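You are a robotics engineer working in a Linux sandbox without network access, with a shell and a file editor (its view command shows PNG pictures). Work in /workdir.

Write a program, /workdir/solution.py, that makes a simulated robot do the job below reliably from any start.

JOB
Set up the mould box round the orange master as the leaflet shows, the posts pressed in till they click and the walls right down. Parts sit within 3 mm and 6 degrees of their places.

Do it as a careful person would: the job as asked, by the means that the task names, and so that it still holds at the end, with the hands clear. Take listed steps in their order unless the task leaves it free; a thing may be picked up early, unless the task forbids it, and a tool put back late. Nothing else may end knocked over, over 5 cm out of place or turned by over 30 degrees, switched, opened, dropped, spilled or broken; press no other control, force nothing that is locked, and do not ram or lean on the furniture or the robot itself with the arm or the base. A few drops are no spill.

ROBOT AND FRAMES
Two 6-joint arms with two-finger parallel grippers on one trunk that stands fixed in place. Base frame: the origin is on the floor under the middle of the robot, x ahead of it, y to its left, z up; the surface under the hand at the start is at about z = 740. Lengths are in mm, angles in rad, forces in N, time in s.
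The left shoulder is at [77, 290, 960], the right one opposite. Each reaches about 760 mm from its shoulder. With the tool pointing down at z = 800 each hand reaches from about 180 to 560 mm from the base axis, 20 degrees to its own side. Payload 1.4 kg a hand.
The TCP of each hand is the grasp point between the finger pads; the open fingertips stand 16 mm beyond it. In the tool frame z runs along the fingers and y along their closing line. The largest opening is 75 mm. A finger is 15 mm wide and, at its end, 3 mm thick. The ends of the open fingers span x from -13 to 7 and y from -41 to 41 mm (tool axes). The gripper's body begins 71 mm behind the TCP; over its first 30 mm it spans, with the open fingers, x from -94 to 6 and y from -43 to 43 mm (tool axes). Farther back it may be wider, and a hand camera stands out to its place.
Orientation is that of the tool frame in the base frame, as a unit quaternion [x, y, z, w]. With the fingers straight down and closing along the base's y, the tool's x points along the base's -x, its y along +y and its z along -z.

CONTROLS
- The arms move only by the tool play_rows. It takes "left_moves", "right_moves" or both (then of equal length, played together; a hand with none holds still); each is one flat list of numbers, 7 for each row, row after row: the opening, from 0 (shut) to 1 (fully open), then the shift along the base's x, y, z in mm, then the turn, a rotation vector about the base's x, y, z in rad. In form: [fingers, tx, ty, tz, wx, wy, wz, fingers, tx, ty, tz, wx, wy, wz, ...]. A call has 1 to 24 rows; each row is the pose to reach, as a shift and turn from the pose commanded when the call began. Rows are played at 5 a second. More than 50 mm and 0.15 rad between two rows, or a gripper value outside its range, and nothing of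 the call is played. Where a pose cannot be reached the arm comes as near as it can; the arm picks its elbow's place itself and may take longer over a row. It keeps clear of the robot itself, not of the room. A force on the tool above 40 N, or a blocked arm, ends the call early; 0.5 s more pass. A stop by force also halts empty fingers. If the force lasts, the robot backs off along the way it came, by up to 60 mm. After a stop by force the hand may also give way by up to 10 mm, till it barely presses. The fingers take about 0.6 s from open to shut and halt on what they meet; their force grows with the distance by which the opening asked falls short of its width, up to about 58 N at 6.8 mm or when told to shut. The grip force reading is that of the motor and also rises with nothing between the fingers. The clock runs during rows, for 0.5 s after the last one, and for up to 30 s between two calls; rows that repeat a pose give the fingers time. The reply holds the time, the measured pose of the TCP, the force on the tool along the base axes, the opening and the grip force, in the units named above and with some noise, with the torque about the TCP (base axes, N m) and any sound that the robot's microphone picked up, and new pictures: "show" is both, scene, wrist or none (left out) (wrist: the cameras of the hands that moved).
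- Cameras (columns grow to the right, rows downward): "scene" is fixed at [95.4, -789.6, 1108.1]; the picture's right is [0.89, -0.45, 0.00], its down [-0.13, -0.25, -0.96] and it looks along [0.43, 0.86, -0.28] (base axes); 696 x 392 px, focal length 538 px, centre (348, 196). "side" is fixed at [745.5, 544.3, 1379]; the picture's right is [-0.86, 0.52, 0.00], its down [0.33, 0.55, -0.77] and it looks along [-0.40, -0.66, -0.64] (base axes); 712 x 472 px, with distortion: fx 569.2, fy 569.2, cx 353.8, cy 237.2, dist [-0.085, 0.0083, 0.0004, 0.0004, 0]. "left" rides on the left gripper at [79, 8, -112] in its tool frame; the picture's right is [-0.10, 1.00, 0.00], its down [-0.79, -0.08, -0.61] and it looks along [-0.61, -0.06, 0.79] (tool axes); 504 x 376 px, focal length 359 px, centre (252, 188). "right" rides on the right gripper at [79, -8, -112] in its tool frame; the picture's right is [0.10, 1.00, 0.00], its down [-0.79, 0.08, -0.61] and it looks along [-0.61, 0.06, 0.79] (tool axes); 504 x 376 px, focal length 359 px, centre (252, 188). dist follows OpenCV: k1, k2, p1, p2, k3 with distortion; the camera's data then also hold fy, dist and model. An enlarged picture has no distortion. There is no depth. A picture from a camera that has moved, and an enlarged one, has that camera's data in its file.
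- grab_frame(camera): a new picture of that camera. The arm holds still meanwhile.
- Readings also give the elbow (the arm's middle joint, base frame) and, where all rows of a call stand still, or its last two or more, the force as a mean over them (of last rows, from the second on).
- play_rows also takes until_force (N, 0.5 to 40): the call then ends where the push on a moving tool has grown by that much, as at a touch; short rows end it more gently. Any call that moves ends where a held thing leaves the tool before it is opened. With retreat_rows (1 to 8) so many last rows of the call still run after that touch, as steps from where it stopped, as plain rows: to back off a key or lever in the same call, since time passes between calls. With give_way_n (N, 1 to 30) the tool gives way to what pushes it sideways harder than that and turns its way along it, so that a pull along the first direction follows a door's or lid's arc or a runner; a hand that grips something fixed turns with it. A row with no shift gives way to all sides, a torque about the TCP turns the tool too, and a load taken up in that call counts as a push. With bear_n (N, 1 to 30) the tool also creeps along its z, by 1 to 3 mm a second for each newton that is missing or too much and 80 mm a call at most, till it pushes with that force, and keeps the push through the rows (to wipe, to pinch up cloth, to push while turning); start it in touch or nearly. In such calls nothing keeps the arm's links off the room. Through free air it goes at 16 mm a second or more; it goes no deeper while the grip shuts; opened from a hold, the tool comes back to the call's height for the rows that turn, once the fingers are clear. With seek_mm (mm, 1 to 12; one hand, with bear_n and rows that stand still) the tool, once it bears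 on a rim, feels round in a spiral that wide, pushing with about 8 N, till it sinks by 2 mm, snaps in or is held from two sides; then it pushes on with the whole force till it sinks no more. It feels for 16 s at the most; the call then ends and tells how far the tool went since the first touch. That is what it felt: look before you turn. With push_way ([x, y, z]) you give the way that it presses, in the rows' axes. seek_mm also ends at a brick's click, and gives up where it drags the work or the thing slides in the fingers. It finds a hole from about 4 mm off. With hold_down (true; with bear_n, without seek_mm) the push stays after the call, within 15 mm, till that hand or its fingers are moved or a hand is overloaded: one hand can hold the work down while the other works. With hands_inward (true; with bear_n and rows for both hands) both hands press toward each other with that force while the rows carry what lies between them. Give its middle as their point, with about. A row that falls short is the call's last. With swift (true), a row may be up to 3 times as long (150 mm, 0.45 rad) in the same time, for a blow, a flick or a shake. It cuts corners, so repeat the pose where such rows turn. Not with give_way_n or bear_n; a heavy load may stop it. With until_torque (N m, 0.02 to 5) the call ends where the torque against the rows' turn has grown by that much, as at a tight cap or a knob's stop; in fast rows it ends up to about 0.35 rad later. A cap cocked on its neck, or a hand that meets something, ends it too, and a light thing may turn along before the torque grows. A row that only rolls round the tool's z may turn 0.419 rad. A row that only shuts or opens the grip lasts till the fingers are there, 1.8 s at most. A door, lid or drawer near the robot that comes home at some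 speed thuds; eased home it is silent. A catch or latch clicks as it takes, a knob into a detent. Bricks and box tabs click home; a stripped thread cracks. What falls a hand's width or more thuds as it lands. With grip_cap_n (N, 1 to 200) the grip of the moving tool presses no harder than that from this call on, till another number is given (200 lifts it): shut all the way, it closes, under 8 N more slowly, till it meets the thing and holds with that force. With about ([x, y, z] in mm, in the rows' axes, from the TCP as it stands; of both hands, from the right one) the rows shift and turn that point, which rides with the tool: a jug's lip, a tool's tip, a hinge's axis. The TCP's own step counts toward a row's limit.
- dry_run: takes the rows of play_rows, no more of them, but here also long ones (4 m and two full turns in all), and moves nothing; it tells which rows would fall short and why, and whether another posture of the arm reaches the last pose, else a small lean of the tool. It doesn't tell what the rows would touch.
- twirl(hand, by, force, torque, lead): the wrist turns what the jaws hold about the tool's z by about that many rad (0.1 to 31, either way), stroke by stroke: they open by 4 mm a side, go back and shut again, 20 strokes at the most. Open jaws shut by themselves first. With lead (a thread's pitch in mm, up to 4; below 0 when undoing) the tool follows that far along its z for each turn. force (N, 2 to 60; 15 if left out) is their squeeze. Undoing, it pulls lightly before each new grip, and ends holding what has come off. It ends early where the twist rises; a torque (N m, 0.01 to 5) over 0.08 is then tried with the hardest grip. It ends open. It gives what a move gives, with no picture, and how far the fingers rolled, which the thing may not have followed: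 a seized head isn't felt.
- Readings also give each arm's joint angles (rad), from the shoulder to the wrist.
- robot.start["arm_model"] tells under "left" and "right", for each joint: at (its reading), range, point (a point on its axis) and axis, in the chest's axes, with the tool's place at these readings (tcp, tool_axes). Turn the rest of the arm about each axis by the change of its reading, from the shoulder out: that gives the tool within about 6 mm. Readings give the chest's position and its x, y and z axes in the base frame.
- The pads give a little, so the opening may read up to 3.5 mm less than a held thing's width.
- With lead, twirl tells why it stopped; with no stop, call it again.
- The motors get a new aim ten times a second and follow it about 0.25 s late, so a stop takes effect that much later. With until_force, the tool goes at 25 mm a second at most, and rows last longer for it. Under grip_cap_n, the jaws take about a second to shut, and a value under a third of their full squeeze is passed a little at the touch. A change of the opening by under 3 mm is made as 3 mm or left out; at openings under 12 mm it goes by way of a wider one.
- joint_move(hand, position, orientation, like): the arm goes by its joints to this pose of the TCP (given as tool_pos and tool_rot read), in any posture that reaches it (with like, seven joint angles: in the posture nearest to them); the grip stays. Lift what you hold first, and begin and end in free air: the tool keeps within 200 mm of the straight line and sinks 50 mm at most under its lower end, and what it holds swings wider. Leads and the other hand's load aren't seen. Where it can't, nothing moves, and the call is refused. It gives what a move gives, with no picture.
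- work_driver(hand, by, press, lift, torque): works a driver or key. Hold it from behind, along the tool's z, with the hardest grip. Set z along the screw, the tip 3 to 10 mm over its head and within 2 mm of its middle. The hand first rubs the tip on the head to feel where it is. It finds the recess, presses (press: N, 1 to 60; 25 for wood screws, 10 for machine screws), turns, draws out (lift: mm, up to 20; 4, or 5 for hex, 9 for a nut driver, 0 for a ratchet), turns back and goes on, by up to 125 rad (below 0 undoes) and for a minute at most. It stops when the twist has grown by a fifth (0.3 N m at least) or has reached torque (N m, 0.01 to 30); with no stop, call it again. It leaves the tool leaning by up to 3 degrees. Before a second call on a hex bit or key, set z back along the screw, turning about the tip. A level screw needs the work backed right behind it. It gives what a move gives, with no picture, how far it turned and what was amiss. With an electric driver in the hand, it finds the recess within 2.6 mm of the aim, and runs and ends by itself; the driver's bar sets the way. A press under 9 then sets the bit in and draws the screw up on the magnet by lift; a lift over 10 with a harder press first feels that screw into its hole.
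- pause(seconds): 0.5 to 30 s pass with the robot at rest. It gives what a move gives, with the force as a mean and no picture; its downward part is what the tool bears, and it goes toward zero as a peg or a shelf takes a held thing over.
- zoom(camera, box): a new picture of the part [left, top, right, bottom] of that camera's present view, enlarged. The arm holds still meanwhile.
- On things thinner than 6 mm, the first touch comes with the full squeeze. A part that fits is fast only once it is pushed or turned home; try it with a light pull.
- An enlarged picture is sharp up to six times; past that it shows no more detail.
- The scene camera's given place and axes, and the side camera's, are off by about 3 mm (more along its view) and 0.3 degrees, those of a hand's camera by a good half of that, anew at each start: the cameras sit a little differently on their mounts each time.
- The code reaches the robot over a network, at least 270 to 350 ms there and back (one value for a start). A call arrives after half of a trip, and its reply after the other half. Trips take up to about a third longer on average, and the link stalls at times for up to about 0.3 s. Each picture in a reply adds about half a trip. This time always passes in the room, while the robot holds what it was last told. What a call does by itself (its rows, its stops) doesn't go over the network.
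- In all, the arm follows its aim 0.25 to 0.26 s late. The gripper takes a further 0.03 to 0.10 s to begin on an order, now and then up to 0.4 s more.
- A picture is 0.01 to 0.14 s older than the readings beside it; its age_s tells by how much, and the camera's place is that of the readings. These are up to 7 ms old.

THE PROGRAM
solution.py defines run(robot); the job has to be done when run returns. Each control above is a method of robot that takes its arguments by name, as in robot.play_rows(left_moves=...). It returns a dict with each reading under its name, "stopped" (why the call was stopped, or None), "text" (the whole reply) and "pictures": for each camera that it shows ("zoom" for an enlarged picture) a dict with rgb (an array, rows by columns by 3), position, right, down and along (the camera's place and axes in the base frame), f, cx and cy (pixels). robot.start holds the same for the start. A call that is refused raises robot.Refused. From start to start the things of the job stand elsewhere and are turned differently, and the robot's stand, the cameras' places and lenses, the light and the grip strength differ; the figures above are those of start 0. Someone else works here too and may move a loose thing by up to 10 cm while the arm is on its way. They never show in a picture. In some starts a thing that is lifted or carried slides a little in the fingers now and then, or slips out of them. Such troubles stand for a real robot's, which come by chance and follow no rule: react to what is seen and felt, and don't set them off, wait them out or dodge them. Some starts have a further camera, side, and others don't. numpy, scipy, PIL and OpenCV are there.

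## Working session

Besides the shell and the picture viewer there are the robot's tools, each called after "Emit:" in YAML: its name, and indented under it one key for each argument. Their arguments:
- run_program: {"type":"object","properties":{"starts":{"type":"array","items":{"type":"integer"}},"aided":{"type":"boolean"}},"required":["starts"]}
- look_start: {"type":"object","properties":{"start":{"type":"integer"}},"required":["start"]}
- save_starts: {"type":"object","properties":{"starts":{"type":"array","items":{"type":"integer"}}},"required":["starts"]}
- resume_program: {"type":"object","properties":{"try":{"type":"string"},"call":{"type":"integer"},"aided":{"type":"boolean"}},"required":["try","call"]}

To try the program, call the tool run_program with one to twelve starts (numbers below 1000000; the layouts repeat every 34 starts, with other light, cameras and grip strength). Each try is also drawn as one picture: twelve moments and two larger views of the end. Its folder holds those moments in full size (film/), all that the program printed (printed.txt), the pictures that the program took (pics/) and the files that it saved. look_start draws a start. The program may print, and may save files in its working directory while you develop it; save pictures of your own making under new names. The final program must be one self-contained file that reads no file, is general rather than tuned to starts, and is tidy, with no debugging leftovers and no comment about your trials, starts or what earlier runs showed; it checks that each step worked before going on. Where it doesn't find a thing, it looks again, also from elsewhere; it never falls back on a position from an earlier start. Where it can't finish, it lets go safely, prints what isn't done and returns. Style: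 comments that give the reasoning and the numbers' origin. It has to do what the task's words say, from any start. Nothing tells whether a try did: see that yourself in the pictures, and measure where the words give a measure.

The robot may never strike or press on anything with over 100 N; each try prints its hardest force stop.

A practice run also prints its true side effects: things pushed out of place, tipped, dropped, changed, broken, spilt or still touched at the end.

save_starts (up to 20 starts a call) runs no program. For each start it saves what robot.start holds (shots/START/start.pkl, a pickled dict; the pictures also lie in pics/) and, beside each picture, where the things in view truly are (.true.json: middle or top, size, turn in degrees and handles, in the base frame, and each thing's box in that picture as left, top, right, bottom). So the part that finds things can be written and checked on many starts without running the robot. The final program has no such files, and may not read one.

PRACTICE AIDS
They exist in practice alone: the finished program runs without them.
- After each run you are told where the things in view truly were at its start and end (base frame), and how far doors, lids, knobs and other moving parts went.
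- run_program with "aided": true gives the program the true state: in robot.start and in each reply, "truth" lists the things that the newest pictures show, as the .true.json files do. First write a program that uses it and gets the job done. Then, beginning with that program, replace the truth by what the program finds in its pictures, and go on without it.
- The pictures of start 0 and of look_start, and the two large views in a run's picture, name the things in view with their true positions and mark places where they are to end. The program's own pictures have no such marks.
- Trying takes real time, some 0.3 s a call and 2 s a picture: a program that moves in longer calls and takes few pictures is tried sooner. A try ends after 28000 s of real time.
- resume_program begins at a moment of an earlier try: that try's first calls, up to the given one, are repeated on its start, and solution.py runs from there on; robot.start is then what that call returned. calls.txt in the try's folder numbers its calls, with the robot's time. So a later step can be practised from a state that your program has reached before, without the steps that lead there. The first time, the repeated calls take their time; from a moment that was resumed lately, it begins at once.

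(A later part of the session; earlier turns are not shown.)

```bash
cd /workdir && cat src/b_vision.py src/dev_log.py nl.py ov.py
```

```text
# ---------------------------------------------------------------- shapes

def box_corners(x, y, z):
    return np.array([[a, b, c] for a in x for b in y for c in z], float)


def ring(radius, z, n=20):
    a = np.arange(n) * 2 * np.pi / n
    return np.stack([radius * np.cos(a), radius * np.sin(a), np.full(n, float(z))], 1)


def rectangle(hx, hy, z, at=(0, 0)):
    return np.array([[-hx, -hy, z], [hx, -hy, z], [hx, hy, z], [-hx, hy, z]], float) + [*at, 0]


class Shape:
    """Convex solids, which hide and collide, and points on the edges that show in a picture."""

    def __init__(self):
        self.solids, self.corners, self.flanks = [], [], []
        self.points, self.tangents, self.weights = np.zeros((0, 3)), np.zeros((0, 3)), np.zeros(0)

    def solid(self, corners):
        corners = np.asarray(corners, float)
        self.solids.append(np.unique(ConvexHull(corners).equations.round(5), axis=0))
        self.corners.append(corners)
        return self

    def add(self, points, tangents, weight):
        self.points = np.vstack([self.points, points])
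        self.tangents = np.vstack([self.tangents, np.broadcast_to(tangents, np.shape(points))])
        self.weights = np.r_[self.weights, np.full(len(points), float(weight))]

    def line(self, a, b, step, trim=0.0, weight=1.0):
        a, b = np.array(a, float), np.array(b, float)
        t = unit(b - a)
        a, b = a + trim * t, b - trim * t
        n = max(1, int(round(np.linalg.norm(b - a) / step)))
        self.add(a + ((np.arange(n) + 0.5) / n)[:, None] * (b - a), t, weight)

    def loop(self, corners, step, trim=0.0, weight=1.0):
        for a, b in zip(corners, np.roll(corners, -1, 0)):
            self.line(a, b, step, trim, weight)

    def circle(self, radius, z, n, weight=1.0):
        points = ring(radius, z, n)
        self.add(points, unit(np.cross(UP, points)), weight)

    def flank(self, r0, z0, r1, z1, n, weight=1.0):
        """A cone about the z axis: its outline depends on where it is seen from."""
        self.flanks.append((r0, z0, r1, z1, n, weight))

    def join(self, other, T):
        """Takes in another shape at pose T; a round one has to stand on the z axis."""
        for corners, planes in zip(other.corners, other.solids):
            self.corners.append(apply(T, corners))
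            self.solids.append(planes @ inv(T))
        self.points, self.weights = np.vstack([self.points, apply(T, other.points)]), np.r_[self.weights, other.weights]
        self.tangents = np.vstack([self.tangents, other.tangents @ T[:3, :3].T])
        self.flanks += [(r0, z0 + T[2, 3], r1, z1 + T[2, 3], n, weight) for r0, z0, r1, z1, n, weight in other.flanks]

    def edges(self, eye):
        """Edge points, their directions and weights for an eye given in the shape's axes."""
        points, tangents, weights = [self.points], [self.tangents], [self.weights]
        for r0, z0, r1, z1, n, weight in self.flanks:
            c = (r0 + (r1 - r0) * (eye[2] - z0) / (z1 - z0)) / max(np.hypot(*eye[:2]), 1e-6)
            if abs(c) < 0.97:
                for a in np.arctan2(eye[1], eye[0]) + np.array([-1, 1]) * np.arccos(c):
                    p0, p1 = (np.array([r * np.cos(a), r * np.sin(a), z]) for r, z in ((r0, z0), (r1, z1)))
                    points.append(p0 + ((np.arange(n) + 0.5) / n)[:, None] * (p1 - p0))
                    tangents.append(np.tile(unit(p1 - p0), (n, 1)))
                    weights.append(np.full(n, weight))
        return np.vstack(points), np.vstack(tangents), np.concatenate(weights)

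    def hides(self, eye, points, grow):
        """Which of the points (shape's axes) lie behind or in the solids grown by `grow` mm."""
        hidden = np.zeros(len(points), bool)
        rays = points - eye
        for planes in self.solids:
            outside = planes[:, :3] @ eye + planes[:, 3] - grow
            rate = rays @ planes[:, :3].T
            t = -outside / np.where(np.abs(rate) < 1e-9, 1e-9, rate)
            enter = np.where(rate < 0, t, 0).max(1)
            hidden |= np.maximum(enter, 0) < np.minimum(np.where(rate >= 0, t, 1).min(1), 1)
        return hidden

    def distance(self, points):
        """Distance of the points (shape's axes) from the solids; never too large, below 0 inside."""
        return np.min([(points @ p[:, :3].T + p[:, 3]).max(-1) for p in self.solids], 0)


# ---------------------------------------------------------------- pictures

class View:
    """A picture without distortion, with the pose of its camera (x right, y down, z along)."""

    def __init__(self, picture):
        self.f, self.centre = picture["f"], np.array([picture["cx"], picture["cy"]]) - 0.5
        rgb = np.ascontiguousarray(picture["rgb"])
        if picture.get("dist") is not None:
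            K = np.array([[self.f, 0, self.centre[0]], [0, picture.get("fy", self.f), self.centre[1]], [0, 0, 1]])
            square = K.copy()
            square[1, 1] = self.f
            rgb = cv2.undistort(rgb, K, np.array(picture["dist"], float), None, square)
        self.rgb = rgb
        self.size = np.array(rgb.shape[1::-1])
        u, _, vt = np.linalg.svd(np.stack([picture["right"], picture["down"], picture["along"]], 1))
        self.pose = pose(u @ vt, picture["position"])
        self.blurred, self.maps, self.covers = {}, {}, []

    def smooth(self, sigma):
        if sigma not in self.blurred:
            # The root evens out the contrast of edges on dark and on bright things.
            level = np.sqrt(self.rgb.astype(np.float32) + 8) * 20
            self.blurred[sigma] = cv2.GaussianBlur(level, (0, 0), sigma)
        return self.blurred[sigma]

    def tints(self):
        """Logs of red over green, blue over green and brightness, each less the wooden table's."""
        if "tints" not in self.maps:
            level = np.log(cv2.GaussianBlur(self.rgb.astype(np.float32), (0, 0), 1.0) + 4)
            tints = np.dstack([level[..., 0] - level[..., 1], level[..., 2] - level[..., 1], level.mean(2)])
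            wood = ((tints > [-0.05, -0.7, 4.6]) & (tints < [0.4, -0.11, 6])).all(2)
            self.maps["tints"] = tints - np.median(tints[wood] if wood.any() else tints.reshape(-1, 3), 0)
        return self.maps["tints"]

    def clear(self):
        """1 where a pixel isn't hidden by the camera's own hand, else 0."""
        if "clear" not in self.maps:
            mask = np.ones(self.size[::-1], np.float32)
            for shape, place, _ in self.covers:
                for corners in shape.corners:
                    pixels = np.clip(self.project(apply(place, corners)), -9000, 9000)
                    cv2.fillConvexPoly(mask, cv2.convexHull(pixels.astype(np.int32)), 0)
            self.maps["clear"] = cv2.erode(mask, np.ones((5, 5)))
        return self.maps["clear"]

    def edge_map(self, blur):
        """For 8 directions of an edge's normal: how near (0 to 1) each pixel is to a clear edge, on a scale of `blur` px."""
        if blur not in self.maps:
            level = self.smooth(1.0)
            gx, gy = (cv2.Sobel(level, -1, *order, ksize=1, scale=0.5) for order in ((1, 0), (0, 1)))
            xx, yy, xy = (gx * gx).sum(2), (gy * gy).sum(2), (gx * gy).sum(2)
            angle, slope = 0.5 * np.arctan2(2 * xy, xx - yy), np.sqrt((xx + yy + np.hypot(xx - yy, 2 * xy)) / 2)
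            here, across = np.dstack(np.meshgrid(*map(np.arange, self.size))), np.dstack([np.cos(angle), np.sin(angle)])
            crest = (slope >= sample(slope, here + across)) & (slope >= sample(slope, here - across))
            strength = crest * slope ** 2 / (slope ** 2 + 5.0 ** 2)
            layers = [(strength * np.exp(-0.5 * (wrap(angle - k * np.pi / 8, np.pi) / 0.28) ** 2)).astype(np.float32) for k in range(8)]
            fall = np.exp(-0.5 * (np.arange(-2 * blur, 2 * blur + 1) / blur) ** 2)
            for axis in (1, 2):
                layers = np.max([w * np.roll(layers, k - 2 * blur, axis) for k, w in enumerate(fall.astype(np.float32))], 0)
            self.maps[blur] = layers
        return self.maps[blur]

    def move(self, correction):
        self.pose = correction @ self.pose
        self.covers = [(shape, correction @ T, margin) for shape, T, margin in self.covers]

    def pixels(self, points):
        """Pixels of points given in the camera's axes."""
        return self.centre + self.f * points[..., :2] / np.maximum(points[..., 2:], 1.0)

    def project(self, points):
        return self.pixels(apply(inv(self.pose), points))

    def inside(self, pixels, border=0):
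        return ((pixels >= border) & (pixels <= self.size - 1 - border)).all(-1)

    def on_level(self, pixels, z):
        """Where the rays through these pixels meet the height z."""
        rays = np.c_[(np.atleast_2d(pixels) - self.centre) / self.f, np.ones(len(np.atleast_2d(pixels)))] @ self.pose[:3, :3].T
        return self.pose[:3, 3] + rays * ((z - self.pose[2, 3]) / np.minimum(rays[:, 2], -1e-3))[:, None]


def sample(image, pixels):
    """Bilinear values of an image at pixels (..., 2)."""
    flat = pixels.reshape(-1, 2).astype(np.float32)
    padded = np.zeros((-(-max(len(flat), 1) // 1024) * 1024, 2), np.float32)
    padded[:len(flat)] = flat
    values = cv2.remap(image, padded.reshape(-1, 1024, 2), None, cv2.INTER_LINEAR, borderMode=cv2.BORDER_REPLICATE)
    return values.reshape(len(padded), -1)[:len(flat)].reshape(pixels.shape[:-1] + image.shape[2:])


def visible_edges(view, shape, T, covers=()):
    """Edge points and directions (shape's axes) and weights that the view shows of a shape at pose T.

    `covers` lists (shape, pose, margin) of what may stand in the way.
    """
    eye = apply(inv(T), view.pose[:3, 3])
    points, tangents, weights = shape.edges(eye)
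    world = apply(T, points)
    local = apply(inv(view.pose), world)
    keep = view.inside(view.pixels(local), 3) & (local[:, 2] > 20)
    keep &= np.abs((unit(points - eye) * tangents).sum(1)) < 0.985
    keep[keep] = ~shape.hides(eye, points[keep], -0.12)
    for other, place, margin in covers:
        back = inv(place)
        keep[keep] = ~other.hides(apply(back, view.pose[:3, 3]), apply(back, world[keep]), margin)
    return points[keep], tangents[keep], weights[keep]


def outline(view, T, points, tangents):
    """Camera-frame points, pixels and picture normals of edge points of a shape at pose T."""
    M = inv(view.pose) @ T
    local = apply(M, points)
    pixels = view.pixels(local)
    along = unit(view.pixels(local + 0.1 * tangents @ M[:3, :3].T) - pixels)
    return local, pixels, along[:, ::-1] * [1, -1]


def edge_candidates(view, pixels, normals, reach, sigma):
    """The colour steps within `reach` px along each normal: offsets and strengths (0 to 1), (n, 4) each."""
    step = 0.5 * max(1.0, sigma)
    n = int(np.ceil(reach / step)) + 2
    across = np.arange(-n, n + 1) * step
    along = normals[:, ::-1] * [1, -1]
    grid = pixels[:, None, None] + across[None, :, None, None] * normals[:, None, None]
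    grid = grid + (np.array([-1.5, 0, 1.5]) * max(1.0, sigma))[None, None, :, None] * along[:, None, None]
    colour = sample(view.smooth(sigma), grid)
    profile = colour.mean(2)
    slope = np.linalg.norm(profile[:, 2:] - profile[:, :-2], axis=2) / (2 * step)
    sideways = np.linalg.norm(colour[:, 2:-2, 2] - colour[:, 2:-2, 0], axis=2) / (3 * max(1.0, sigma))
    a, b, c = slope[:, :-2], slope[:, 1:-1], slope[:, 2:]
    # A step of 14 levels counts half; steps that run across the model's edge count nothing.
    height = np.maximum(b - 1.5 * sideways, 0) * np.hypot(sigma, 0.8) * 2.5
    strength = np.where((b >= a) & (b > c), height ** 2 / (height ** 2 + 14.0 ** 2), 0)
    strength *= view.inside(grid[:, 2:-2, 1], 1)
    offset = across[2:-2] + step * 0.5 * (a - c) / np.minimum(a - 2 * b + c, -1e-6)
    best = np.argsort(-strength - 1e-4 * height, 1)[:, :4]
    strength = np.take_along_axis(strength, best, 1)
    return np.where(strength > 0, np.take_along_axis(offset, best, 1), 0), strength


def soft_match(offsets, strengths, predicted, width):
    """For each edge point the offset that the candidates agree on, and how well they support it."""
    weight = strengths * np.exp(-0.5 * ((offsets - predicted[:, None]) / width) ** 2)
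    sharp = weight ** 2
    return (sharp * offsets).sum(1) / (sharp.sum(1) + 1e-30), weight.max(1)


def twist_rows(view, local, normals, pivot):
    """How far (px) each edge point moves along its normal per shift and turn (base axes) about `pivot`."""
    R = view.pose[:3, :3]
    push = np.c_[normals, -(normals * local[:, :2]).sum(1) / local[:, 2]] * (view.f / local[:, 2:]) @ R.T
    return np.c_[push, np.cross(apply(view.pose, local) - pivot, push)]


def shown(view, shape, T, covers):
    """The share of the edges that face the camera which lie in the picture and behind nothing."""
    eye = apply(inv(T), view.pose[:3, 3])
    points, _, weights = shape.edges(eye)
    return visible_edges(view, shape, T, [*view.covers, *covers])[2].sum() / weights[~shape.hides(eye, points, -0.12)].sum()


def doubt(pivot, spread, axes=np.eye(3)):
    """How far off something may be: shifts (mm) along `axes`, then turns (degrees) about them through the pivot."""
    frame = np.kron(np.eye(2), axes)
    return pivot, frame @ np.diag((np.array(spread) * [1, 1, 1, DEG, DEG, DEG]) ** -2.0) @ frame.T


def fit_together(sights, doubts, reach):
    """Lays the edges of shapes on those of pictures, which are first sought within `reach` mm.

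    A sight is (view, shape, pose, covers, the indices of the doubts that move the shape in that view).
    Gives a correction (4 x 4, base frame) for each doubt, and for each sight the share of its edges that were met.
    """
    def corrections():
        return [pose(rot(twist[3:]), pivot + twist[:3]) @ pose(None, -pivot) for (pivot, _), twist in zip(doubts, twists)]

    twists, prior = np.zeros((len(doubts), 6)), block_diag(*[information for _, information in doubts])
    scales = np.array([view.f / np.linalg.norm(apply(T, shape.points.mean(0)) - view.pose[:3, 3]) for view, shape, T, _, _ in sights])
    finest = np.maximum(2.0, 0.6 * scales)
    widest = np.maximum(reach * scales, finest)
    for spans in [*np.geomspace(widest, finest, 2 + int(2 * np.log(widest / finest).max())), finest]:
        terms, supports = {}, np.zeros(len(sights))
        for i, (view, shape, T, covers, indices) in enumerate(sights):
            for k in indices:
                T = corrections()[k] @ T
            points, tangents, weights = visible_edges(view, shape, T, [*view.covers, *covers])
            if len(points) >= 12:
                local, pixels, normals = outline(view, T, points, tangents)
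                rows = np.hstack([twist_rows(view, local, normals, pivot + twists[k, :3]) * (k in indices) for k, (pivot, _) in enumerate(doubts)])
                terms[i] = rows, weights, edge_candidates(view, pixels, normals, spans[i], max(0.7, round(min(spans[i] / 6, 3) * 2) / 2))
        step = np.zeros(twists.size)
        for narrowing in np.geomspace(0.6, 0.28, 4):
            information, pull = prior.copy(), -prior @ twists.ravel()
            for i, (rows, weights, candidates) in terms.items():
                found, agreed = soft_match(*candidates, rows @ step, narrowing * spans[i])
                # Neighbouring points err alike, so an outline is worth about 40 separate ones at most.
                trust = weights * agreed / (narrowing * spans[i]) ** 2 / max(1, weights.sum() / 40)
                information += rows.T @ (rows * trust[:, None])
                pull += rows.T @ (trust * found)
                supports[i] = (weights * agreed).sum() / weights.sum()
            step = np.linalg.solve(information, pull)
        twists += step.reshape(-1, 6)
    return corrections(), supports


def fit(seen, shape, T, spread, reach, axes=np.eye(3)):
    """The pose near T at which a shape fits the pictures in `seen`, a list of (view, covers); and how well, in the mean."""
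    sights = [(view, shape, T, covers, [0]) for view, covers in seen]
    corrections, supports = fit_together(sights, [doubt(apply(T, shape.points.mean(0)), spread, axes)], reach)
    return corrections[0] @ T, supports.mean()


def best_fit(seen, shape, T, others, spread, reach, axes=np.eye(3)):
    """Fits from T and from other poses that the thing may have jumped to, which have to fit clearly better."""
    def merit(found):
        return found[1] - 0.05 * min(np.linalg.norm(apply(found[0], shape.points) - apply(T, shape.points), axis=1).mean() / 6, 1)
    return max((fit(seen, shape, start, spread, r, axes) for start, r in [(T, reach), (T, reach / 2), *product(others, [2.5])]), key=merit)


def sweep(view, shape, poses, shifts, covers=(), most=4):
    """Tries each pose at many shifts, 2 mm apart, in a wide picture; gives those where most edges meet the picture's."""
    found = []
    for T in poses:
        points, tangents, weights = visible_edges(view, shape, T, [*view.covers, *covers])
        if len(points) >= 12:
            some = np.searchsorted(np.cumsum(weights), (np.arange(150) + 0.5) / 150 * weights.sum())
            local, _, normals = outline(view, T, points[some], tangents[some])
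            pixels = view.pixels(local + (shifts @ view.pose[:3, :3])[:, None])
            layer = np.round(np.arctan2(normals[:, 1], normals[:, 0]) / (np.pi / 8)) % 8
            edges = view.edge_map(int(np.clip(round(view.f / np.median(local[:, 2])), 1, 4))).reshape(-1, view.size[0])
            scores = (sample(edges, pixels + layer[:, None] * [0, view.size[1]]) * view.inside(pixels, 1)).mean(1)
            for _ in range(2):
                found.append((scores.max(), shifted(T, shifts[scores.argmax()])))
                scores[np.linalg.norm(shifts - shifts[scores.argmax()], axis=1) < 4.5] = 0
    return [T for _, T in sorted(found, key=lambda entry: -entry[0])[:most]]


def lattice(x, y, z):
    """Points 2 mm apart in a box of these half sizes."""
    return np.array(list(product(*(np.arange(-(half // 2) * 2, half + 0.1, 2.0) for half in (x, y, z)))))

# ---------------------------------------------------------------- development only
import pickle, hashlib, time as _time, traceback, signal, threading, os, sys
WALL_LIMIT = globals().get("WALL_LIMIT", 600)
CPU_GAP_LIMIT = 90
def _strip(r):
    out = dict(r)
    out["pictures"] = {c: dict(p, rgb=hashlib.md5(np.ascontiguousarray(p["rgb"]).tobytes()).hexdigest()) for c, p in (r.get("pictures") or {}).items()}
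    return out
class Watchdog(BaseException):
    pass
class Logged:
    def __init__(self, robot):
        self.r = robot; self.start = robot.start; self.Refused = robot.Refused
        self.log = [("start", {}, _strip(robot.start))]
        self.notes = []; self.t0 = _time.time(); self.cpu = _time.process_time(); self.wait = {}
    def note(self, *a):
        self.notes.append((len(self.log) - 1,) + a)
    def __getattr__(self, name):
        f = getattr(self.r, name)
        def call(**kw):
            t = _time.time()
            if t - self.t0 > WALL_LIMIT: raise Watchdog("wall limit")
            try:
                r = f(**kw)
            except self.Refused as e:
                self.log.append((name, kw, {"refused": str(e)})); raise
            finally:
                self.cpu = _time.process_time()
            w = self.wait.setdefault(name, [0, 0.0]); w[0] += 1; w[1] = round(w[1] + _time.time() - t, 1)
            self.log.append((name, kw, _strip(r)))
            return r
        return call
    def save(self):
        pickle.dump({"log": self.log, "notes": self.notes}, open("log.pkl", "wb"))
_run = run
def run(robot):
    global LOG
    L = LOG = Logged(robot)
    t0 = _time.process_time()
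    done = threading.Event(); main = threading.main_thread().ident
    def guard():
        while not done.wait(5):
            if _time.process_time() - L.cpu > CPU_GAP_LIMIT or _time.time() - L.t0 > WALL_LIMIT + 90:
                print("WATCHDOG"); traceback.print_stack(sys._current_frames()[main], file=sys.stdout); L.save(); sys.stdout.flush(); os._exit(1)
    threading.Thread(target=guard, daemon=True).start()
    try:
        _run(L)
    except Watchdog as e:
        print("WATCHDOG", e)
    finally:
        done.set(); L.save()
        print("cpu %.0f s, wall %.0f s, %d calls" % (_time.process_time() - t0, _time.time() - L.t0, len(L.log) - 1), L.wait)
import sys,pickle,numpy as np
from scipy.spatial.transform import Rotation
np.set_printoptions(precision=1,suppress=True,linewidth=220)
def g(A,B): return np.r_[B[:3,3]-A[:3,3],np.degrees(Rotation.from_matrix(B[:3,:3]@A[:3,:3].T).as_rotvec())]
def d6(v): v=np.array(np.r_[v],float); v[3:]=np.degrees(v[3:]); return v
MID={'post':23.5,'master':16,'white wall':26,'blue wall':26,'bridge':9,'funnel':23}
def terr(D,i,held,P,tool):
    tr=D['log'][i][2].get('truth')
    if not tr or not held: return ()
    T=tool@held[1]; m=T[:3,3]+T[:3,2]*MID[held[0]]
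    pl=[t for t in tr if 'base plate' in t['name']]; pa=[t for t in tr if held[0] in t['name'] and 'holder' not in t['name']]
    if not pl or not pa: return ()
    pa=min(pa,key=lambda t:np.linalg.norm(t['centre']-m))
    e=(m-P[:3,3]-[0,0,12])-(np.array(pa['centre'])-pl[0]['centre'])
    R=T[:3,:3] if held[0] in('white wall','blue wall','bridge') else np.eye(3)
    return ('ERR',e@R)
def show(d,lo=0,hi=10**9,only=None,skip=('spot','examine','cand','confirm','holders','things','nudge')):
    D=pickle.load(open(d+'/log.pkl','rb'))
    held=None
    for n in D['notes']:
        i,k=n[:2]; a=n[2:]
        if k=='held': held=(a[1],a[4] if a[2]>0.4 else a[3])
        if k=='move' or k=='placed': held=None
        if not lo<=i<=hi or (k not in only if only else k in skip): continue
        if k=='plate': a=(a[0][0],'%.2f'%a[1],g(a[2],a[3]))+terr(D,i,held,a[3],a[4])
        elif k=='held': a=(a[1],'%.2f'%a[2],g(a[3],a[4]))
        elif k=='take': a=(a[0],a[1],g(a[2],a[3]),a[5])
        elif k=='move': a=(a[0],a[1],'%.1f'%a[2],'tilt %.0f'%np.degrees(np.arccos(-a[3][2,2])),None if a[4] is None else a[4][:2,3])
        elif k in('landed',): a=(d6(a[0]),)
        elif k=='gripped': a=(a[0],d6(a[1]))
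        elif k in('sunk0','sunk','pressed','off'): a=(d6(a[0]),)+a[1:]
        elif k=='press':
            r=D['log'][i][2]; sd='left' if 'left_moves' in D['log'][i][1] else 'right'
            a=(a[0],d6(a[1]),r[sd+'_wrist_force'],[l for l in r['text'].split('\n') if 'heard' in l])
        elif k=='placed': a=(a[0],'%.2f'%a[1],d6(a[2]))
        elif k=='cand': a=(a[1],'%.2f %.2f'%a[2:4],a[4][:3,3])
        elif k=='confirm': a=(a[0],'%.2f %.1f'%a[1:3],a[3][:3,3])
        print(i,k,*a)
    return D
if __name__=='__main__':
    a=sys.argv[1:]; show(a[0],*[int(x) for x in a[1:3]],only=a[3].split(',') if len(a)>3 else None)
# ov.py RUN idx... : overlays of the fits noted at these calls
from data import *
KINDS={k.name:k for k in (PLATE,POST,MASTER,WHITE,BLUE,BRIDGE,FUNNEL)}
def mounts(D):
    st=D['log'][0][2]; out={}
    for s in ('left','right'):
        a=Arm(Fake(st),s); a.find_mount(a.view(st['pictures'][s])); out[s]=a
    return out
def width_at(D,i,side):
    while side+'_gripper_width' not in D['log'][i][2]: i-=1
    return D['log'][i][2][side+'_gripper_width']
def view_at(D,A,i,side,tool):
    p=list(D['log'][i][2]['pictures'].values())[0]; v=View(p); v.tool=tool; v.pose=tool@A[side].mount
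    v.covers=[(hand_shape(round(max(width_at(D,i,side)+1,9))),tool,0.)]; return v
def assembly(built):
    sh=Shape(); sh.join(PLATE.shape,np.eye(4))
    for n,P in built: sh.join(KINDS[n].shape,P)
    return sh
def overlay(D,A,i,scale=1.5):
    while not D['log'][i][2].get('pictures'): i+=1
    ns=[n for n in D['notes'] if n[0]==i and n[1] in('held','plate','examine')]
    if not ns:
        p=list(D['log'][i][2]['pictures'].values())[0]; im=cv2.resize(p['rgb'][:,:,::-1],None,fx=scale,fy=scale); s=''
    else:
        n=ns[-1]
        if n[1]=='held':
            v=view_at(D,A,i,n[2],n[7]); im=draw(v,[(KINDS[n[3]].shape,n[7]@n[6],v.covers)],scale); s=n[4]
        elif n[1]=='plate':
            v=view_at(D,A,i,n[2],n[6]); im=draw(v,[(assembly(n[7]),n[5],v.covers)],scale); s=n[3]
        else:
            v=view_at(D,A,i,n[2],n[6]); T,s=max(n[5],key=lambda f:f[1]); im=draw(v,[(KINDS[n[3]].shape,T,v.covers)],scale)
        s='%.2f'%s
    for w,c in((3,(0,0,0)),(1,(0,255,255))): cv2.putText(im,'%d %s'%(i,s),(4,18),0,0.6,c,w)
    return im
if __name__=='__main__':
    ims=[]
    for a in sys.argv[1:]:
        if a.startswith('runs'): D=load_run(a); A=mounts(D)
        else: ims.append(overlay(D,A,int(a),1.3 if len(sys.argv)<9 else 1))
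    mont(ims,'pics/m.png',2 if len(ims)<5 else 3)
```

```bash
cd /workdir && cat src/c_parts.py src/e_plan.py
```

```text
# ---------------------------------------------------------------- the things of the job (sizes in mm)

TABLE = 740.0
PLATE_TOP, HOLDER_TOP = 16.0, 20.0
SOCKETS = [(x, y) for x in (-55, 55) for y in (-42, 42)]
HOLDER_SOCKETS = [(x, y) for x in (-26, 26) for y in (-26, 26)]


def add_sockets(shape, places, z):
    for at in places:
        shape.loop(rectangle(7.4, 7.4, z, at), 4, 1.5, 0.5)
        shape.loop(rectangle(6.2, 6.2, z - 1.25, at), 3, 1.5)


def slab(hx, hy, top):
    """A block with rounded corners and a 1 mm chamfer round its top."""
    shape = Shape().solid(np.vstack([rectangle(hx, hy, 0), rectangle(hx, hy, top - 1.5)]))
    shape.loop(rectangle(hx, hy, top - 1), 7, 7, 0.5)
    shape.loop(rectangle(hx - 1, hy - 1, top), 7, 7, 0.5)
    shape.loop(rectangle(hx, hy, 0.3), 7, 7)
    return shape


def plate_shape():
    shape = slab(85, 70, PLATE_TOP)
    add_sockets(shape, SOCKETS, PLATE_TOP)
    shape.circle(2.75, 24, 6)
    shape.flank(4, 17, 4, 21.5, 2)
    return shape


def post_holder_shape():
    shape = slab(52, 52, HOLDER_TOP)
    add_sockets(shape, HOLDER_SOCKETS, HOLDER_TOP)
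    return shape


def funnel_holder_shape():
    shape = slab(28, 28, 24)
    shape.circle(6.2, 22.7, 12)
    return shape


def post_shape():
    """Origin at the shoulder: a core with four corner bars, tapered on top, and the tenon below."""
    shape = Shape().solid(box_corners((-5, 5), (-5, 5), (0, 54)))
    shape.solid(np.vstack([rectangle(6, 6, 0), rectangle(6, 6, -8), rectangle(5, 5, -9)]))
    for k in range(4):
        R = rot_z(k * np.pi / 2)
        low, mid, top = (np.array([[s, s, z], [10, s, z], [10, 10, z], [s, 10, z]]) @ R.T
                         for s, z in ((2.85, 0), (2.85, 53), (4.45, 56)))
        shape.solid(np.vstack([low, mid, top]))
        shape.loop(top, 2, 0.7)
        shape.line(low[2], top[2], 4, 1)
        for i in (1, 3):
            shape.line(low[i], mid[i], 4, 1, 0.7)
            shape.line(low[i], low[2], 2, 0.7)
        shape.line(R @ [6, 6, 0], R @ [6, 6, -8], 2.3, 0.7)
        shape.line(R @ [5, -2.85, 54], R @ [5, 2.85, 54], 2.2, 0.7, 0.7)
    shape.loop(rectangle(5, 5, -9), 2, 0.7, 0.7)
    shape.loop(rectangle(6, 6, -8), 2.2, 0.7, 0.7)
    return shape


def wall_shape(half, notch):
    """Origin in the middle of the lower edge; x runs along the wall."""
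    rim = [(half, 0), (half, 52), *notch, *[(-x, z) for x, z in notch[::-1]], (-half, 52), (-half, 0)]
    shape = Shape().solid(box_corners((-half, half), (-2.5, 2.5), (0, min(z for _, z in rim[1:-1]))))
    for sign in (-1, 1):
        if notch:
            shape.solid([[sign * x, y, z] for x, z in rim[:4] for y in (-2.5, 2.5)])
        shape.loop(np.array([[x, sign * 2.5, z] for x, z in rim]), 3.5, 0.7)
    # Seen edge-on, as it is in the hand, only the short edges tell where a wall is along itself.
    for x, z in rim:
        shape.line([x, -2.5, z], [x, 2.5, z], 0.6, 0.7, 1.5)
    for x in (-half, half) if notch else ():
        shape.line([x, -2.5, 48], [x, 2.5, 48], 0.6, 0.7, 0.5)      # a seam
    return shape


def bridge_shape():
    """Origin on the ground between the feet; the bar spans z 9 to 18."""
    shape = Shape().solid(box_corners((-69, 69), (-13, 13), (9, 17.5)))
    shape.loop(rectangle(68.8, 12.8, 17.7), 3.5, 1)
    for sign in (-1, 1):
        foot = [(58.1, 9), (61.1, 0), (69, 0), (69, 17.5)]
        shape.solid([[sign * x, y, z] for x, z in foot for y in (-13, 13)])
        shape.line([-58, sign * 13, 9], [58, sign * 13, 9], 4, 1)
        for z in (0, 9):            # the foot's lower edge, and its seam with the bar
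            shape.line([sign * 69, -13, z], [sign * 69, 13, z], 3, 1)
        for (x0, z0), (x1, z1) in zip(foot, foot[1:]):
            for y in (-13, 13):
                shape.line([sign * x0, y, z0], [sign * x1, y, z1], 2.5, 0.7)
    shape.circle(7.5, 18, 12, 0.5)
    shape.circle(6.2, 16.7, 16)
    return shape


def funnel_shape():
    """Origin at the tip of the spout."""
    shape = Shape().solid(np.vstack([ring(24, 46, 32), ring(24, 35, 32), ring(10.4, 16.7, 32), ring(10.4, 15, 32)]))
    shape.solid(np.vstack([ring(5.75, 15), ring(5.75, 0)]))
    shape.circle(24, 46, 36)
    shape.circle(22.1, 46, 36, 0.7)
    shape.circle(24, 35, 30, 0.5)
    shape.circle(10.4, 15, 18, 0.7)
    shape.circle(5.6, 0.3, 14)
    shape.flank(24, 35, 24, 46, 3)
    shape.flank(10.4, 16.7, 24, 35, 6)
    shape.flank(5.75, 1, 5.75, 15, 4)
    return shape


def master_shape():
    shape = Shape().solid(np.vstack([ring(23.3, 1, 32), ring(23.3, 30, 32), ring(21.8, 32, 32)]))
    shape.circle(21.8, 32, 36)
    shape.circle(19.2, 32, 36)
    shape.circle(23.3, 1, 36, 0.5)
    shape.flank(23.3, 2, 23.3, 29, 7)
    return shape


def hold(tip, tilt, lean=0.0, skew=0.0):
    """Tool pose in a part's axes: the fingers close along y and end at `tip`.

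    A tilt (degrees) above 0 lowers the hand's camera; lean and skew set the pads askew on the part.
    """
    R = rot_z(skew * DEG) @ rot([lean * DEG, 0, 0]) @ rot([0, -tilt * DEG, 0]) @ np.diag([-1.0, 1, -1])
    return pose(R, tip - R @ [1, 0, 16])


class Kind:
    """A kind of thing: its looks, its like turns about z, the ways it rests and the ways to hold it.

    `entry` is the height above its place at which it meets the lead-in on its way down; below `inside` it is past it.
    """

    def __init__(self, name, shape, colour, turns, rests, grips=(), entry=0, inside=0):
        self.name, self.shape, self.colour = name, shape, colour
        self.turns = np.array([pose(rot_z(2 * np.pi * k / turns)) for k in range(turns)])
        self.round = turns > 4
        self.corners = np.vstack(shape.corners)
        self.middle = (self.corners.min(0) + self.corners.max(0)) / 2
        self.bulk = Shape().solid(self.corners)
        self.rests = [pose(R, [*-(R @ self.middle)[:2], TABLE + (-(self.corners @ R[2]).min() if z is None else z)])
                      for R, z in rests]
        self.holds = np.array([T for T, _, _ in grips])
        self.widths = np.array([width for _, width, _ in grips])
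        self.costs = np.array([cost for _, _, cost in grips])
        # A part that is gripped askew turns till it lies flat on the pads: that hold is listed before its askew ones.
        square = [np.abs(T[:3, 1]).max() > 0.9999 for T in self.holds]
        self.settled = np.maximum.accumulate(np.arange(len(grips)) * square).astype(int)
        self.entry, self.inside, self.tip = entry, inside, self.corners[:, 2].min() * UP

    def skin(self, rest):
        """Points of a resting thing that show its colour from wherever above it is seen."""
        corners = apply(rest, self.corners)
        low, high = corners.min(0), corners.max(0)
        points = np.random.default_rng(0).uniform(low + [1, 1, 0.45 * (high - low)[2]], high - 1, (400, 3))
        points = points[self.shape.distance(apply(inv(rest), points)) < -0.8][:24]
        if self.colour == "metal":          # its sides mirror the table
            points[:, 2] = high[2]
        return points


def post_grips():
    grips = [(hold([0, 0, 32], tilt), 20, abs(tilt) / 40) for tilt in (0, 12, 24, 36, 48, -12, -24)]
    # Held aslant, a post can be both taken off the table and stood up.
    grips += [(hold([-2.5 * np.sign(tilt), 0, z], tilt), 20, 1.5) for tilt in (-42, -48, -54, 54, 59, 64) for z in (36, 42)]
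    # From straight above, a lying post can only be laid elsewhere: by its sides or by its ends.
    grips += [(hold([-2.5 * np.sign(tilt), 0, z], tilt), 20, abs(z - 28) / 20 + abs(abs(tilt) - 90) / 40)
              for tilt in (-70, -90, -110, 70, 90, 110) for z in (8, 18, 28, 38, 48)]
    return grips + [(pose(rot([a, 0, 0]), [0, 0, 23.5]) @ hold([0, 0, -3], 0), 65, 2.5) for a in (-np.pi / 2, np.pi / 2)]


def wall_grips():
    return [(hold([x, 0, 33], tilt, lean), round(5 + 38 * np.sin(abs(lean) * DEG)), abs(tilt) / 40 + abs(x) / 30 + abs(lean))
            for tilt in (0, 12, 24, 36, 48, 58, -12, -24) for x in (-20, -10, 0, 10, 20)
            for lean in (0, -3, 3, -6, 6, -9, 9, -12, 12, -16, 16)]


def bridge_grips():
    return [(hold([x, 0, 7], tilt, 0, skew), round(26 / np.cos(skew * DEG) + 24 * abs(np.tan(skew * DEG))),
             abs(tilt) / 40 + abs(x) / 30 + abs(skew) / 5)
            for tilt in (0, 15, 30, 42, 50, 57, -15) for x in (0, -22, 22, -50, 50) for skew in (0, -15, 15, -30, 30, -42, 42)]


def cup_grips(width, heights):
    """The fingertips pass the axis by 6 mm, so that the pads' faces hold the widest part."""
    return [(hold([1 + 6 * np.sin(tilt * DEG), 0, z], tilt), width, abs(tilt - 10) / 40 + (z - heights[0]) / 8)
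            for tilt in (0, 10, 20, 28, 36, 43, 50, 57, -12) for z in heights]


LEVEL, ON_SIDE = np.eye(3), rot([0, np.pi / 2, 0])
PLATE = Kind("base plate", plate_shape(), "dark", 2, [(LEVEL, 0)])
POST = Kind("post", post_shape(), "metal", 4, [(LEVEL, HOLDER_TOP), (ON_SIDE, None)], post_grips(), 9, 4.5)
MASTER = Kind("master", master_shape(), "orange", 24, [(LEVEL, 0)], cup_grips(46.6, (14, 21)), 8, 3.5)
WHITE = Kind("white wall", wall_shape(49.5, []), "white", 2, [(LEVEL, 8), (LEVEL, 0)], wall_grips(), 56, 45)
BLUE = Kind("blue wall", wall_shape(36.5, [(15.1, 52), (13.7, 48)]), "blue", 2, [(LEVEL, 8), (LEVEL, 0)], wall_grips(), 56, 45)
BRIDGE = Kind("bridge", bridge_shape(), "yellow", 2, [(LEVEL, 0)], bridge_grips(), 4, 2)
FUNNEL = Kind("funnel", funnel_shape(), "red", 24, [(LEVEL, 0), (LEVEL, 9)], cup_grips(48, (29, 34)), 15, 10.5)
POST_HOLDER = Kind("post holder", post_holder_shape(), "brown", 4, [(LEVEL, 0)])
WALL_HOLDER = Kind("wall holder", slab(58, 96, HOLDER_TOP), "brown", 2, [(LEVEL, 0)])
FUNNEL_HOLDER = Kind("funnel holder", funnel_holder_shape(), "brown", 4, [(LEVEL, 0)])

# The leaflet's steps in their order, with the parts' places in the plate's axes.
STEPS = [(POST, [pose(None, [x, y, PLATE_TOP]) for x, y in SOCKETS]),
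         (MASTER, [pose(None, [0, 0, PLATE_TOP])]),
         (WHITE, [pose(None, [0, y, PLATE_TOP]) for y in (-42, 42)]),
         (BLUE, [pose(rot_z(np.pi / 2), [x, 0, PLATE_TOP]) for x in (-55, 55)]),
         (BRIDGE, [pose(None, [0, 0, PLATE_TOP + 39])]),
         (FUNNEL, [pose(None, [0, 0, PLATE_TOP + 42])])]


class Thing:
    def __init__(self, kind, T):
        self.kind, self.T = kind, T
        self.place = None               # its place in the plate's axes, once it is built in
        self.home = False               # whether it is right down there, and a post has clicked

    @property
    def middle(self):
        return apply(self.T, self.kind.middle)

    @property
    def lying(self):
        return self.T[2, 2] < 0.5


# ---------------------------------------------------------------- the hand (tool axes)

def hand_solids(width):
    """Corners of the convex pieces of the hand at this opening."""
    sections = [[(6.5, 2.5, 16), (-4.5, 2.5, 16)], [(6.5, 6, 0), (-20, 4, 0)], [(6.5, 13, -22), (-42, 7, -22)],
                [(6.5, 18, -35), (-60, 10, -35)], [(6.5, 22, -48), (-93, 12, -48)], [(6.5, 23, -72), (-93, 23, -72)]]
    solids = [np.array([[x, sign * (width / 2 + y * outer), z] for x, y, z in a + b for outer in (0, 1)])
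              for a, b in zip(sections, sections[1:]) for sign in (-1, 1)]
    solids.append(box_corners((-94, 7), (-43, 43), (-100, -62)))
    solids.append(np.vstack([ring(31, z, 8) for z in (-100, -200)]) + [-44, 0, 0])
    solids.append(box_corners((72, 102), (-22, 22), (-137, -107)))      # the camera, on either hand
    solids.append(box_corners((-15, 72), (-13, 13), (-132, -120)))      # its stalk
    return solids


@lru_cache(None)
def hand_shape(width):
    shape = Shape()
    for corners in hand_solids(width)[:11]:
        shape.solid(corners)
    return shape


@lru_cache(None)
def hand_points(width):
    """Points on the hand's edges and across its faces, and the room that each should keep."""
    points = []
    for corners in hand_solids(width):
        step = 4 if corners[:, 2].max() > -30 else 9
        for face in ConvexHull(corners).simplices:
            for a, b in zip(corners[face], corners[np.roll(face, 1)]):
                points.append(np.linspace(a, b, 2 + int(np.linalg.norm(b - a) / step)))
    points = np.unique(np.vstack(points).round(1), axis=0)
    # Errors of the tool's angle count the more the farther a point is from the fingertips.
    return points, np.minimum(np.linalg.norm(points - [0, 0, 16], axis=1) / 30, 4)


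def finger_edges():
    """The edges that a hand's camera sees of its fully open fingers."""
    shape = Shape()
    for sign in (-1, 1):
        side = np.array([1, sign, 1])
        shape.line(side * [5.3, 41.7, 8.4], side * [5.3, 45.0, -10.6], 1.5, 1)
        shape.line(side * [5.3, 45.0, -10.6], side * [5.3, 63.8, -55.6], 2.3, 2)
        shape.line(side * [-12.6, 37.5, 8.4], side * [-41.8, 38.8, -27.6], 2.4, 2)
        shape.line(side * [3.8, 37.5, 15], side * [-4.2, 37.5, 15], 1.1, 0.5)
    return shape


# ---------------------------------------------------------------- where the hand fits

ROOM = 10.0         # more room than this makes no difference
PLAYS = (9, 4)      # gap between each open finger and the part: as wanted, and in a tight spot


def clearance(tools, width, things, extra=None):
    """For each tool pose the least room (mm) between the hand, with `extra` points, and things or furniture."""
    points, keep_off = hand_points(int(width))
    if extra is not None:
        points, keep_off = np.vstack([points, extra]), np.r_[keep_off, np.full(len(extra), 4.0)]
    top = max([TABLE] + [apply(thing.T, thing.kind.corners)[:, 2].max() for thing in things]) + ROOM
    room = np.full(len(tools), ROOM)
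    for first in range(0, len(tools), 200):
        some = tools[first:first + 200]
        world = (points @ some[:, :3, :3].transpose(0, 2, 1) + some[:, None, :3, 3]).astype(np.float32)
        x, z = world[:, :, 0], world[:, :, 2]
        platform = np.maximum(x - 175, z - 905)       # the robot's own, which ends at x 160, z 890
        least = (np.minimum(z - TABLE, platform) - keep_off).min(1)
        which, point = np.nonzero((z < top) & (least > -ROOM)[:, None])
        low = world[which, point]
        for thing in things:
            reach = np.linalg.norm(thing.kind.corners - thing.kind.middle, axis=1).max() + ROOM
            near = ((low - thing.middle.astype(np.float32)) ** 2).sum(1) < reach ** 2
            if near.any():
                distance = thing.kind.bulk.distance(apply(inv(thing.T), low[near]))
                np.minimum.at(least, which[near], distance - keep_off[point[near]])
        room[first:first + 200] = np.minimum(least, ROOM)
    return room


def tool_costs(arm, tools, width, things, rise, sight=None):
    """How awkward each tool pose is (inf: impossible), and the opening to use.

    The tool must be able to rise straight by `rise`, and from up there its camera should show the points in `sight`.
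    """
    raised = tools.copy()
    raised[:, 2, 3] += rise
    q, margin = arm.solve(tools)
    margin = np.minimum(margin, arm.solve(raised)[1])
    # Past 60 degrees the wrist's yaw nears the posture where pitch and roll are one axis.
    able = np.flatnonzero((margin > 0.03) & (tools[:, 2, 2] < -0.4) & (np.abs(q[:, 4] - np.pi / 2) < 1.1))
    costs, openings = np.full(len(tools), np.inf), np.zeros(len(tools))
    for play, extra in zip(PLAYS, (0, 1)):
        opening = min(width + 2 * play, 75)
        room = clearance(tools[able], opening, things)
        cost = np.where(room > 1, extra + 4 / np.maximum(room, 1) + 0.12 / np.minimum(margin[able], 0.5), np.inf)
        better = cost < costs[able]
        costs[able[better]], openings[able[better]] = cost[better], opening
        able = able[room < ROOM / 2]
    for T in arm.shunned:
        costs += 2.5 * ((np.linalg.norm(tools[:, :3, 3] - T[:3, 3], axis=1) < 30) & ((tools[:, :3, :3] * T[:3, :3]).sum((1, 2)) > 2.95))
    if sight is not None:
        costs += 0.15 / (arm.sees(raised, sight) + 0.01)
    return costs, openings


def grip_costs(arm, kind, poses, things, rise, wanted=None, sight=None):
    """For each of the part's poses and each way to hold it: the cost, tool pose and opening of its best like turn."""
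    tools = np.asarray(poses)[:, None, None] @ kind.turns[None, None] @ kind.holds[None, :, None]
    costs, openings = np.full(tools.shape[:3], np.inf), np.zeros(tools.shape[:3])
    for width in np.unique(kind.widths):
        some = (kind.widths == width) & (True if wanted is None else wanted)
        if some.any():
            found = tool_costs(arm, tools[:, some].reshape(-1, 4, 4), width, things, rise, sight)
            costs[:, some], openings[:, some] = (a.reshape(len(tools), -1, len(kind.turns)) for a in found)
    i, j = np.indices(costs.shape[:2])
    best = costs.argmin(2)
    return costs[i, j, best], tools[i, j, best], openings[i, j, best]


# ---------------------------------------------------------------- what to move next

LIFT = 16.0         # straight up by this much, a part is free of its holder
HOVER = 7.0         # the gap at which a part is lined up over its lead-in: two of the joints' jerks
AWKWARD = 8.0       # from this cost on, a move is weighed against laying the part down and taking it anew


class Move:
    """One arm takes a thing by one of its holds and sets it down at a pose: a place on the plate, or on the table."""

    def __init__(self, cost, arm, thing, hold_index, pick, goal, place=None):
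        self.cost, self.arm, self.thing, self.goal, self.place = cost, arm, thing, goal, place
        self.hold, self.settled = thing.kind.holds[[hold_index, thing.kind.settled[hold_index]]]
        self.width = thing.kind.widths[thing.kind.settled[hold_index]]
        _, self.tool, self.opening = (a[0, hold_index] for a in pick)


def pick_costs(arm, kind, poses, things, wanted=None):
    costs, tools, openings = grip_costs(arm, kind, poses, things, LIFT, wanted)
    return costs + kind.costs, tools, openings


def landmarks(plate):
    """Points all over the plate's top: the more of them a picture holds, the better it tells the plate's place."""
    return apply(plate.T, [(x, y, PLATE_TOP) for x in range(-80, 81, 20) for y in range(-66, 67, 22)])


def put_costs(arm, kind, poses, things, wanted, plate=None):
    """For each pose, on the plate if that is given, and each hold by which the thing was taken: the cost of setting it there."""
    rise, sight = (kind.entry + HOVER, landmarks(plate)) if plate else (LIFT, None)
    return grip_costs(arm, kind, poses, things, rise, np.isin(np.arange(len(wanted)), kind.settled[wanted]), sight)[0][:, kind.settled]


def free_spots(things, size, bare):
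    """Points of the table that were seen to be bare and where a thing of this radius has room, roomiest first."""
    spots = np.array([(x, y, TABLE + 8) for x in range(250, 600, 35) for y in range(-260, 430, 35)])
    room = np.min([thing.kind.bulk.distance(apply(inv(thing.T), spots)) for thing in things], 0) - size
    order = np.argsort(-np.minimum(room, 45) + 0.02 * np.hypot(spots[:, 0] - 420, spots[:, 1]))
    return (spot * [1, 1, 0] for spot in spots[order[room[order] > 14]] if bare(spot, size + 8))


def direct_moves(arms, things, part, plate, places):
    """The cheapest move of a part to each of the places that it can be brought to."""
    kind, others, moves = part.kind, [thing for thing in things if thing is not part], []
    for arm in arms:
        pick = pick_costs(arm, kind, [part.T], others)
        costs = pick[0] + put_costs(arm, kind, plate.T @ places, others, np.isfinite(pick[0][0]), plate)
        moves += [Move(row.min(), arm, part, row.argmin(), pick, plate.T @ place, place)
                  for row, place in zip(costs, places) if np.isfinite(row.min())]
    return moves


def stopovers(arms, things, kind, plate, places, bare):
    """For one free spot after another: the ways to rest a part there, and what it costs to bring it on to one of the places."""
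    every = np.ones(len(kind.holds), bool)
    ends = [put_costs(arm, kind, plate.T @ places, things, every, plate).min(0) + np.where(kind.settled == np.arange(len(every)), 0, np.inf)
            for arm in arms]
    rest = next(T for T in kind.rests if apply(T, kind.corners)[:, 2].min() < TABLE + 1.5)
    yaws = [0] if kind.round else np.arange(0, 360 if rest[2, 2] < 0.5 else 180, 20)
    for spot in free_spots(things, np.hypot(*apply(rest, kind.corners)[:, :2].T).max(), bare):
        poses = np.array([pose(rot_z(yaw * DEG), spot) @ rest for yaw in yaws])
        onward = np.min([(pick_costs(arm, kind, poses, things, np.isfinite(end))[0] + end).min(1) for arm, end in zip(arms, ends)], 0)
        if np.isfinite(onward).any():
            yield poses[np.isfinite(onward)], onward[np.isfinite(onward)]


def detour(arms, things, part, plate, places, bare):
    """The cheapest move that lays a part down where it can be taken anew and brought to one of the places, or None."""
    kind, others, best = part.kind, [thing for thing in things if thing is not part], None
    picks = [(arm, pick_costs(arm, kind, [part.T], others)) for arm in arms]
    picks = [(arm, pick) for arm, pick in picks if np.isfinite(pick[0]).any()]
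    for tried, (poses, onward) in enumerate(stopovers(arms, others, kind, plate, places, bare) if picks else []):
        if best is not None and tried > 24:
            break
        for arm, pick in picks:
            costs = pick[0] + put_costs(arm, kind, poses, others, np.isfinite(pick[0][0])) + onward[:, None]
            i, j = np.unravel_index(costs.argmin(), costs.shape)
            if costs[i, j] < (best.cost if best else np.inf):
                best = Move(costs[i, j], arm, part, j, pick, poses[i])
    return best


def cheapest_move(arms, things, parts, plate, places, bare):
    """The cheapest move of one of these like parts to, or toward, one of the places; or None."""
    best = min((move for part in parts for move in direct_moves(arms, things, part, plate, places)),
               key=lambda move: move.cost, default=None)
    if (best is None or best.cost > AWKWARD):
        for part in parts:
            move = detour(arms, things, part, plate, places, bare)
            # A wall stood on the table is easily knocked over, so that is a last resort.
            if move and move.cost + (30 if part.kind in (WHITE, BLUE) else 2) < (best.cost if best else np.inf):
                return move
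    return best


def next_move(arms, things, parts, plate, places, bare):
    """The move to make next for one of these like parts, or None."""
    kind, places = parts[0].kind, np.array(places)
    standing = [part for part in parts if not part.lying]
    square, hardness = kind.settled == np.arange(len(kind.holds)), []
    for i, place in enumerate(places):
        filled = [thing for thing in things if thing not in parts] + [Thing(kind, plate.T @ T) for T in np.delete(places, i, 0)]
        hardness.append(min((put_costs(arm, kind, [plate.T @ place], filled, square, plate) + kind.costs).min() for arm in arms))
    # The place that would be hardest to get at once the others are filled goes first.
    for i in np.argsort(hardness)[::-1] if standing else []:
        move = cheapest_move(arms, things, standing, plate, places[i:i + 1], bare)
        if move:
            return move
    # A lying post is first stood loosely in whichever socket suits a slanting hand, and taken on from there.
    return cheapest_move(arms, things, parts, plate, places, bare)
```

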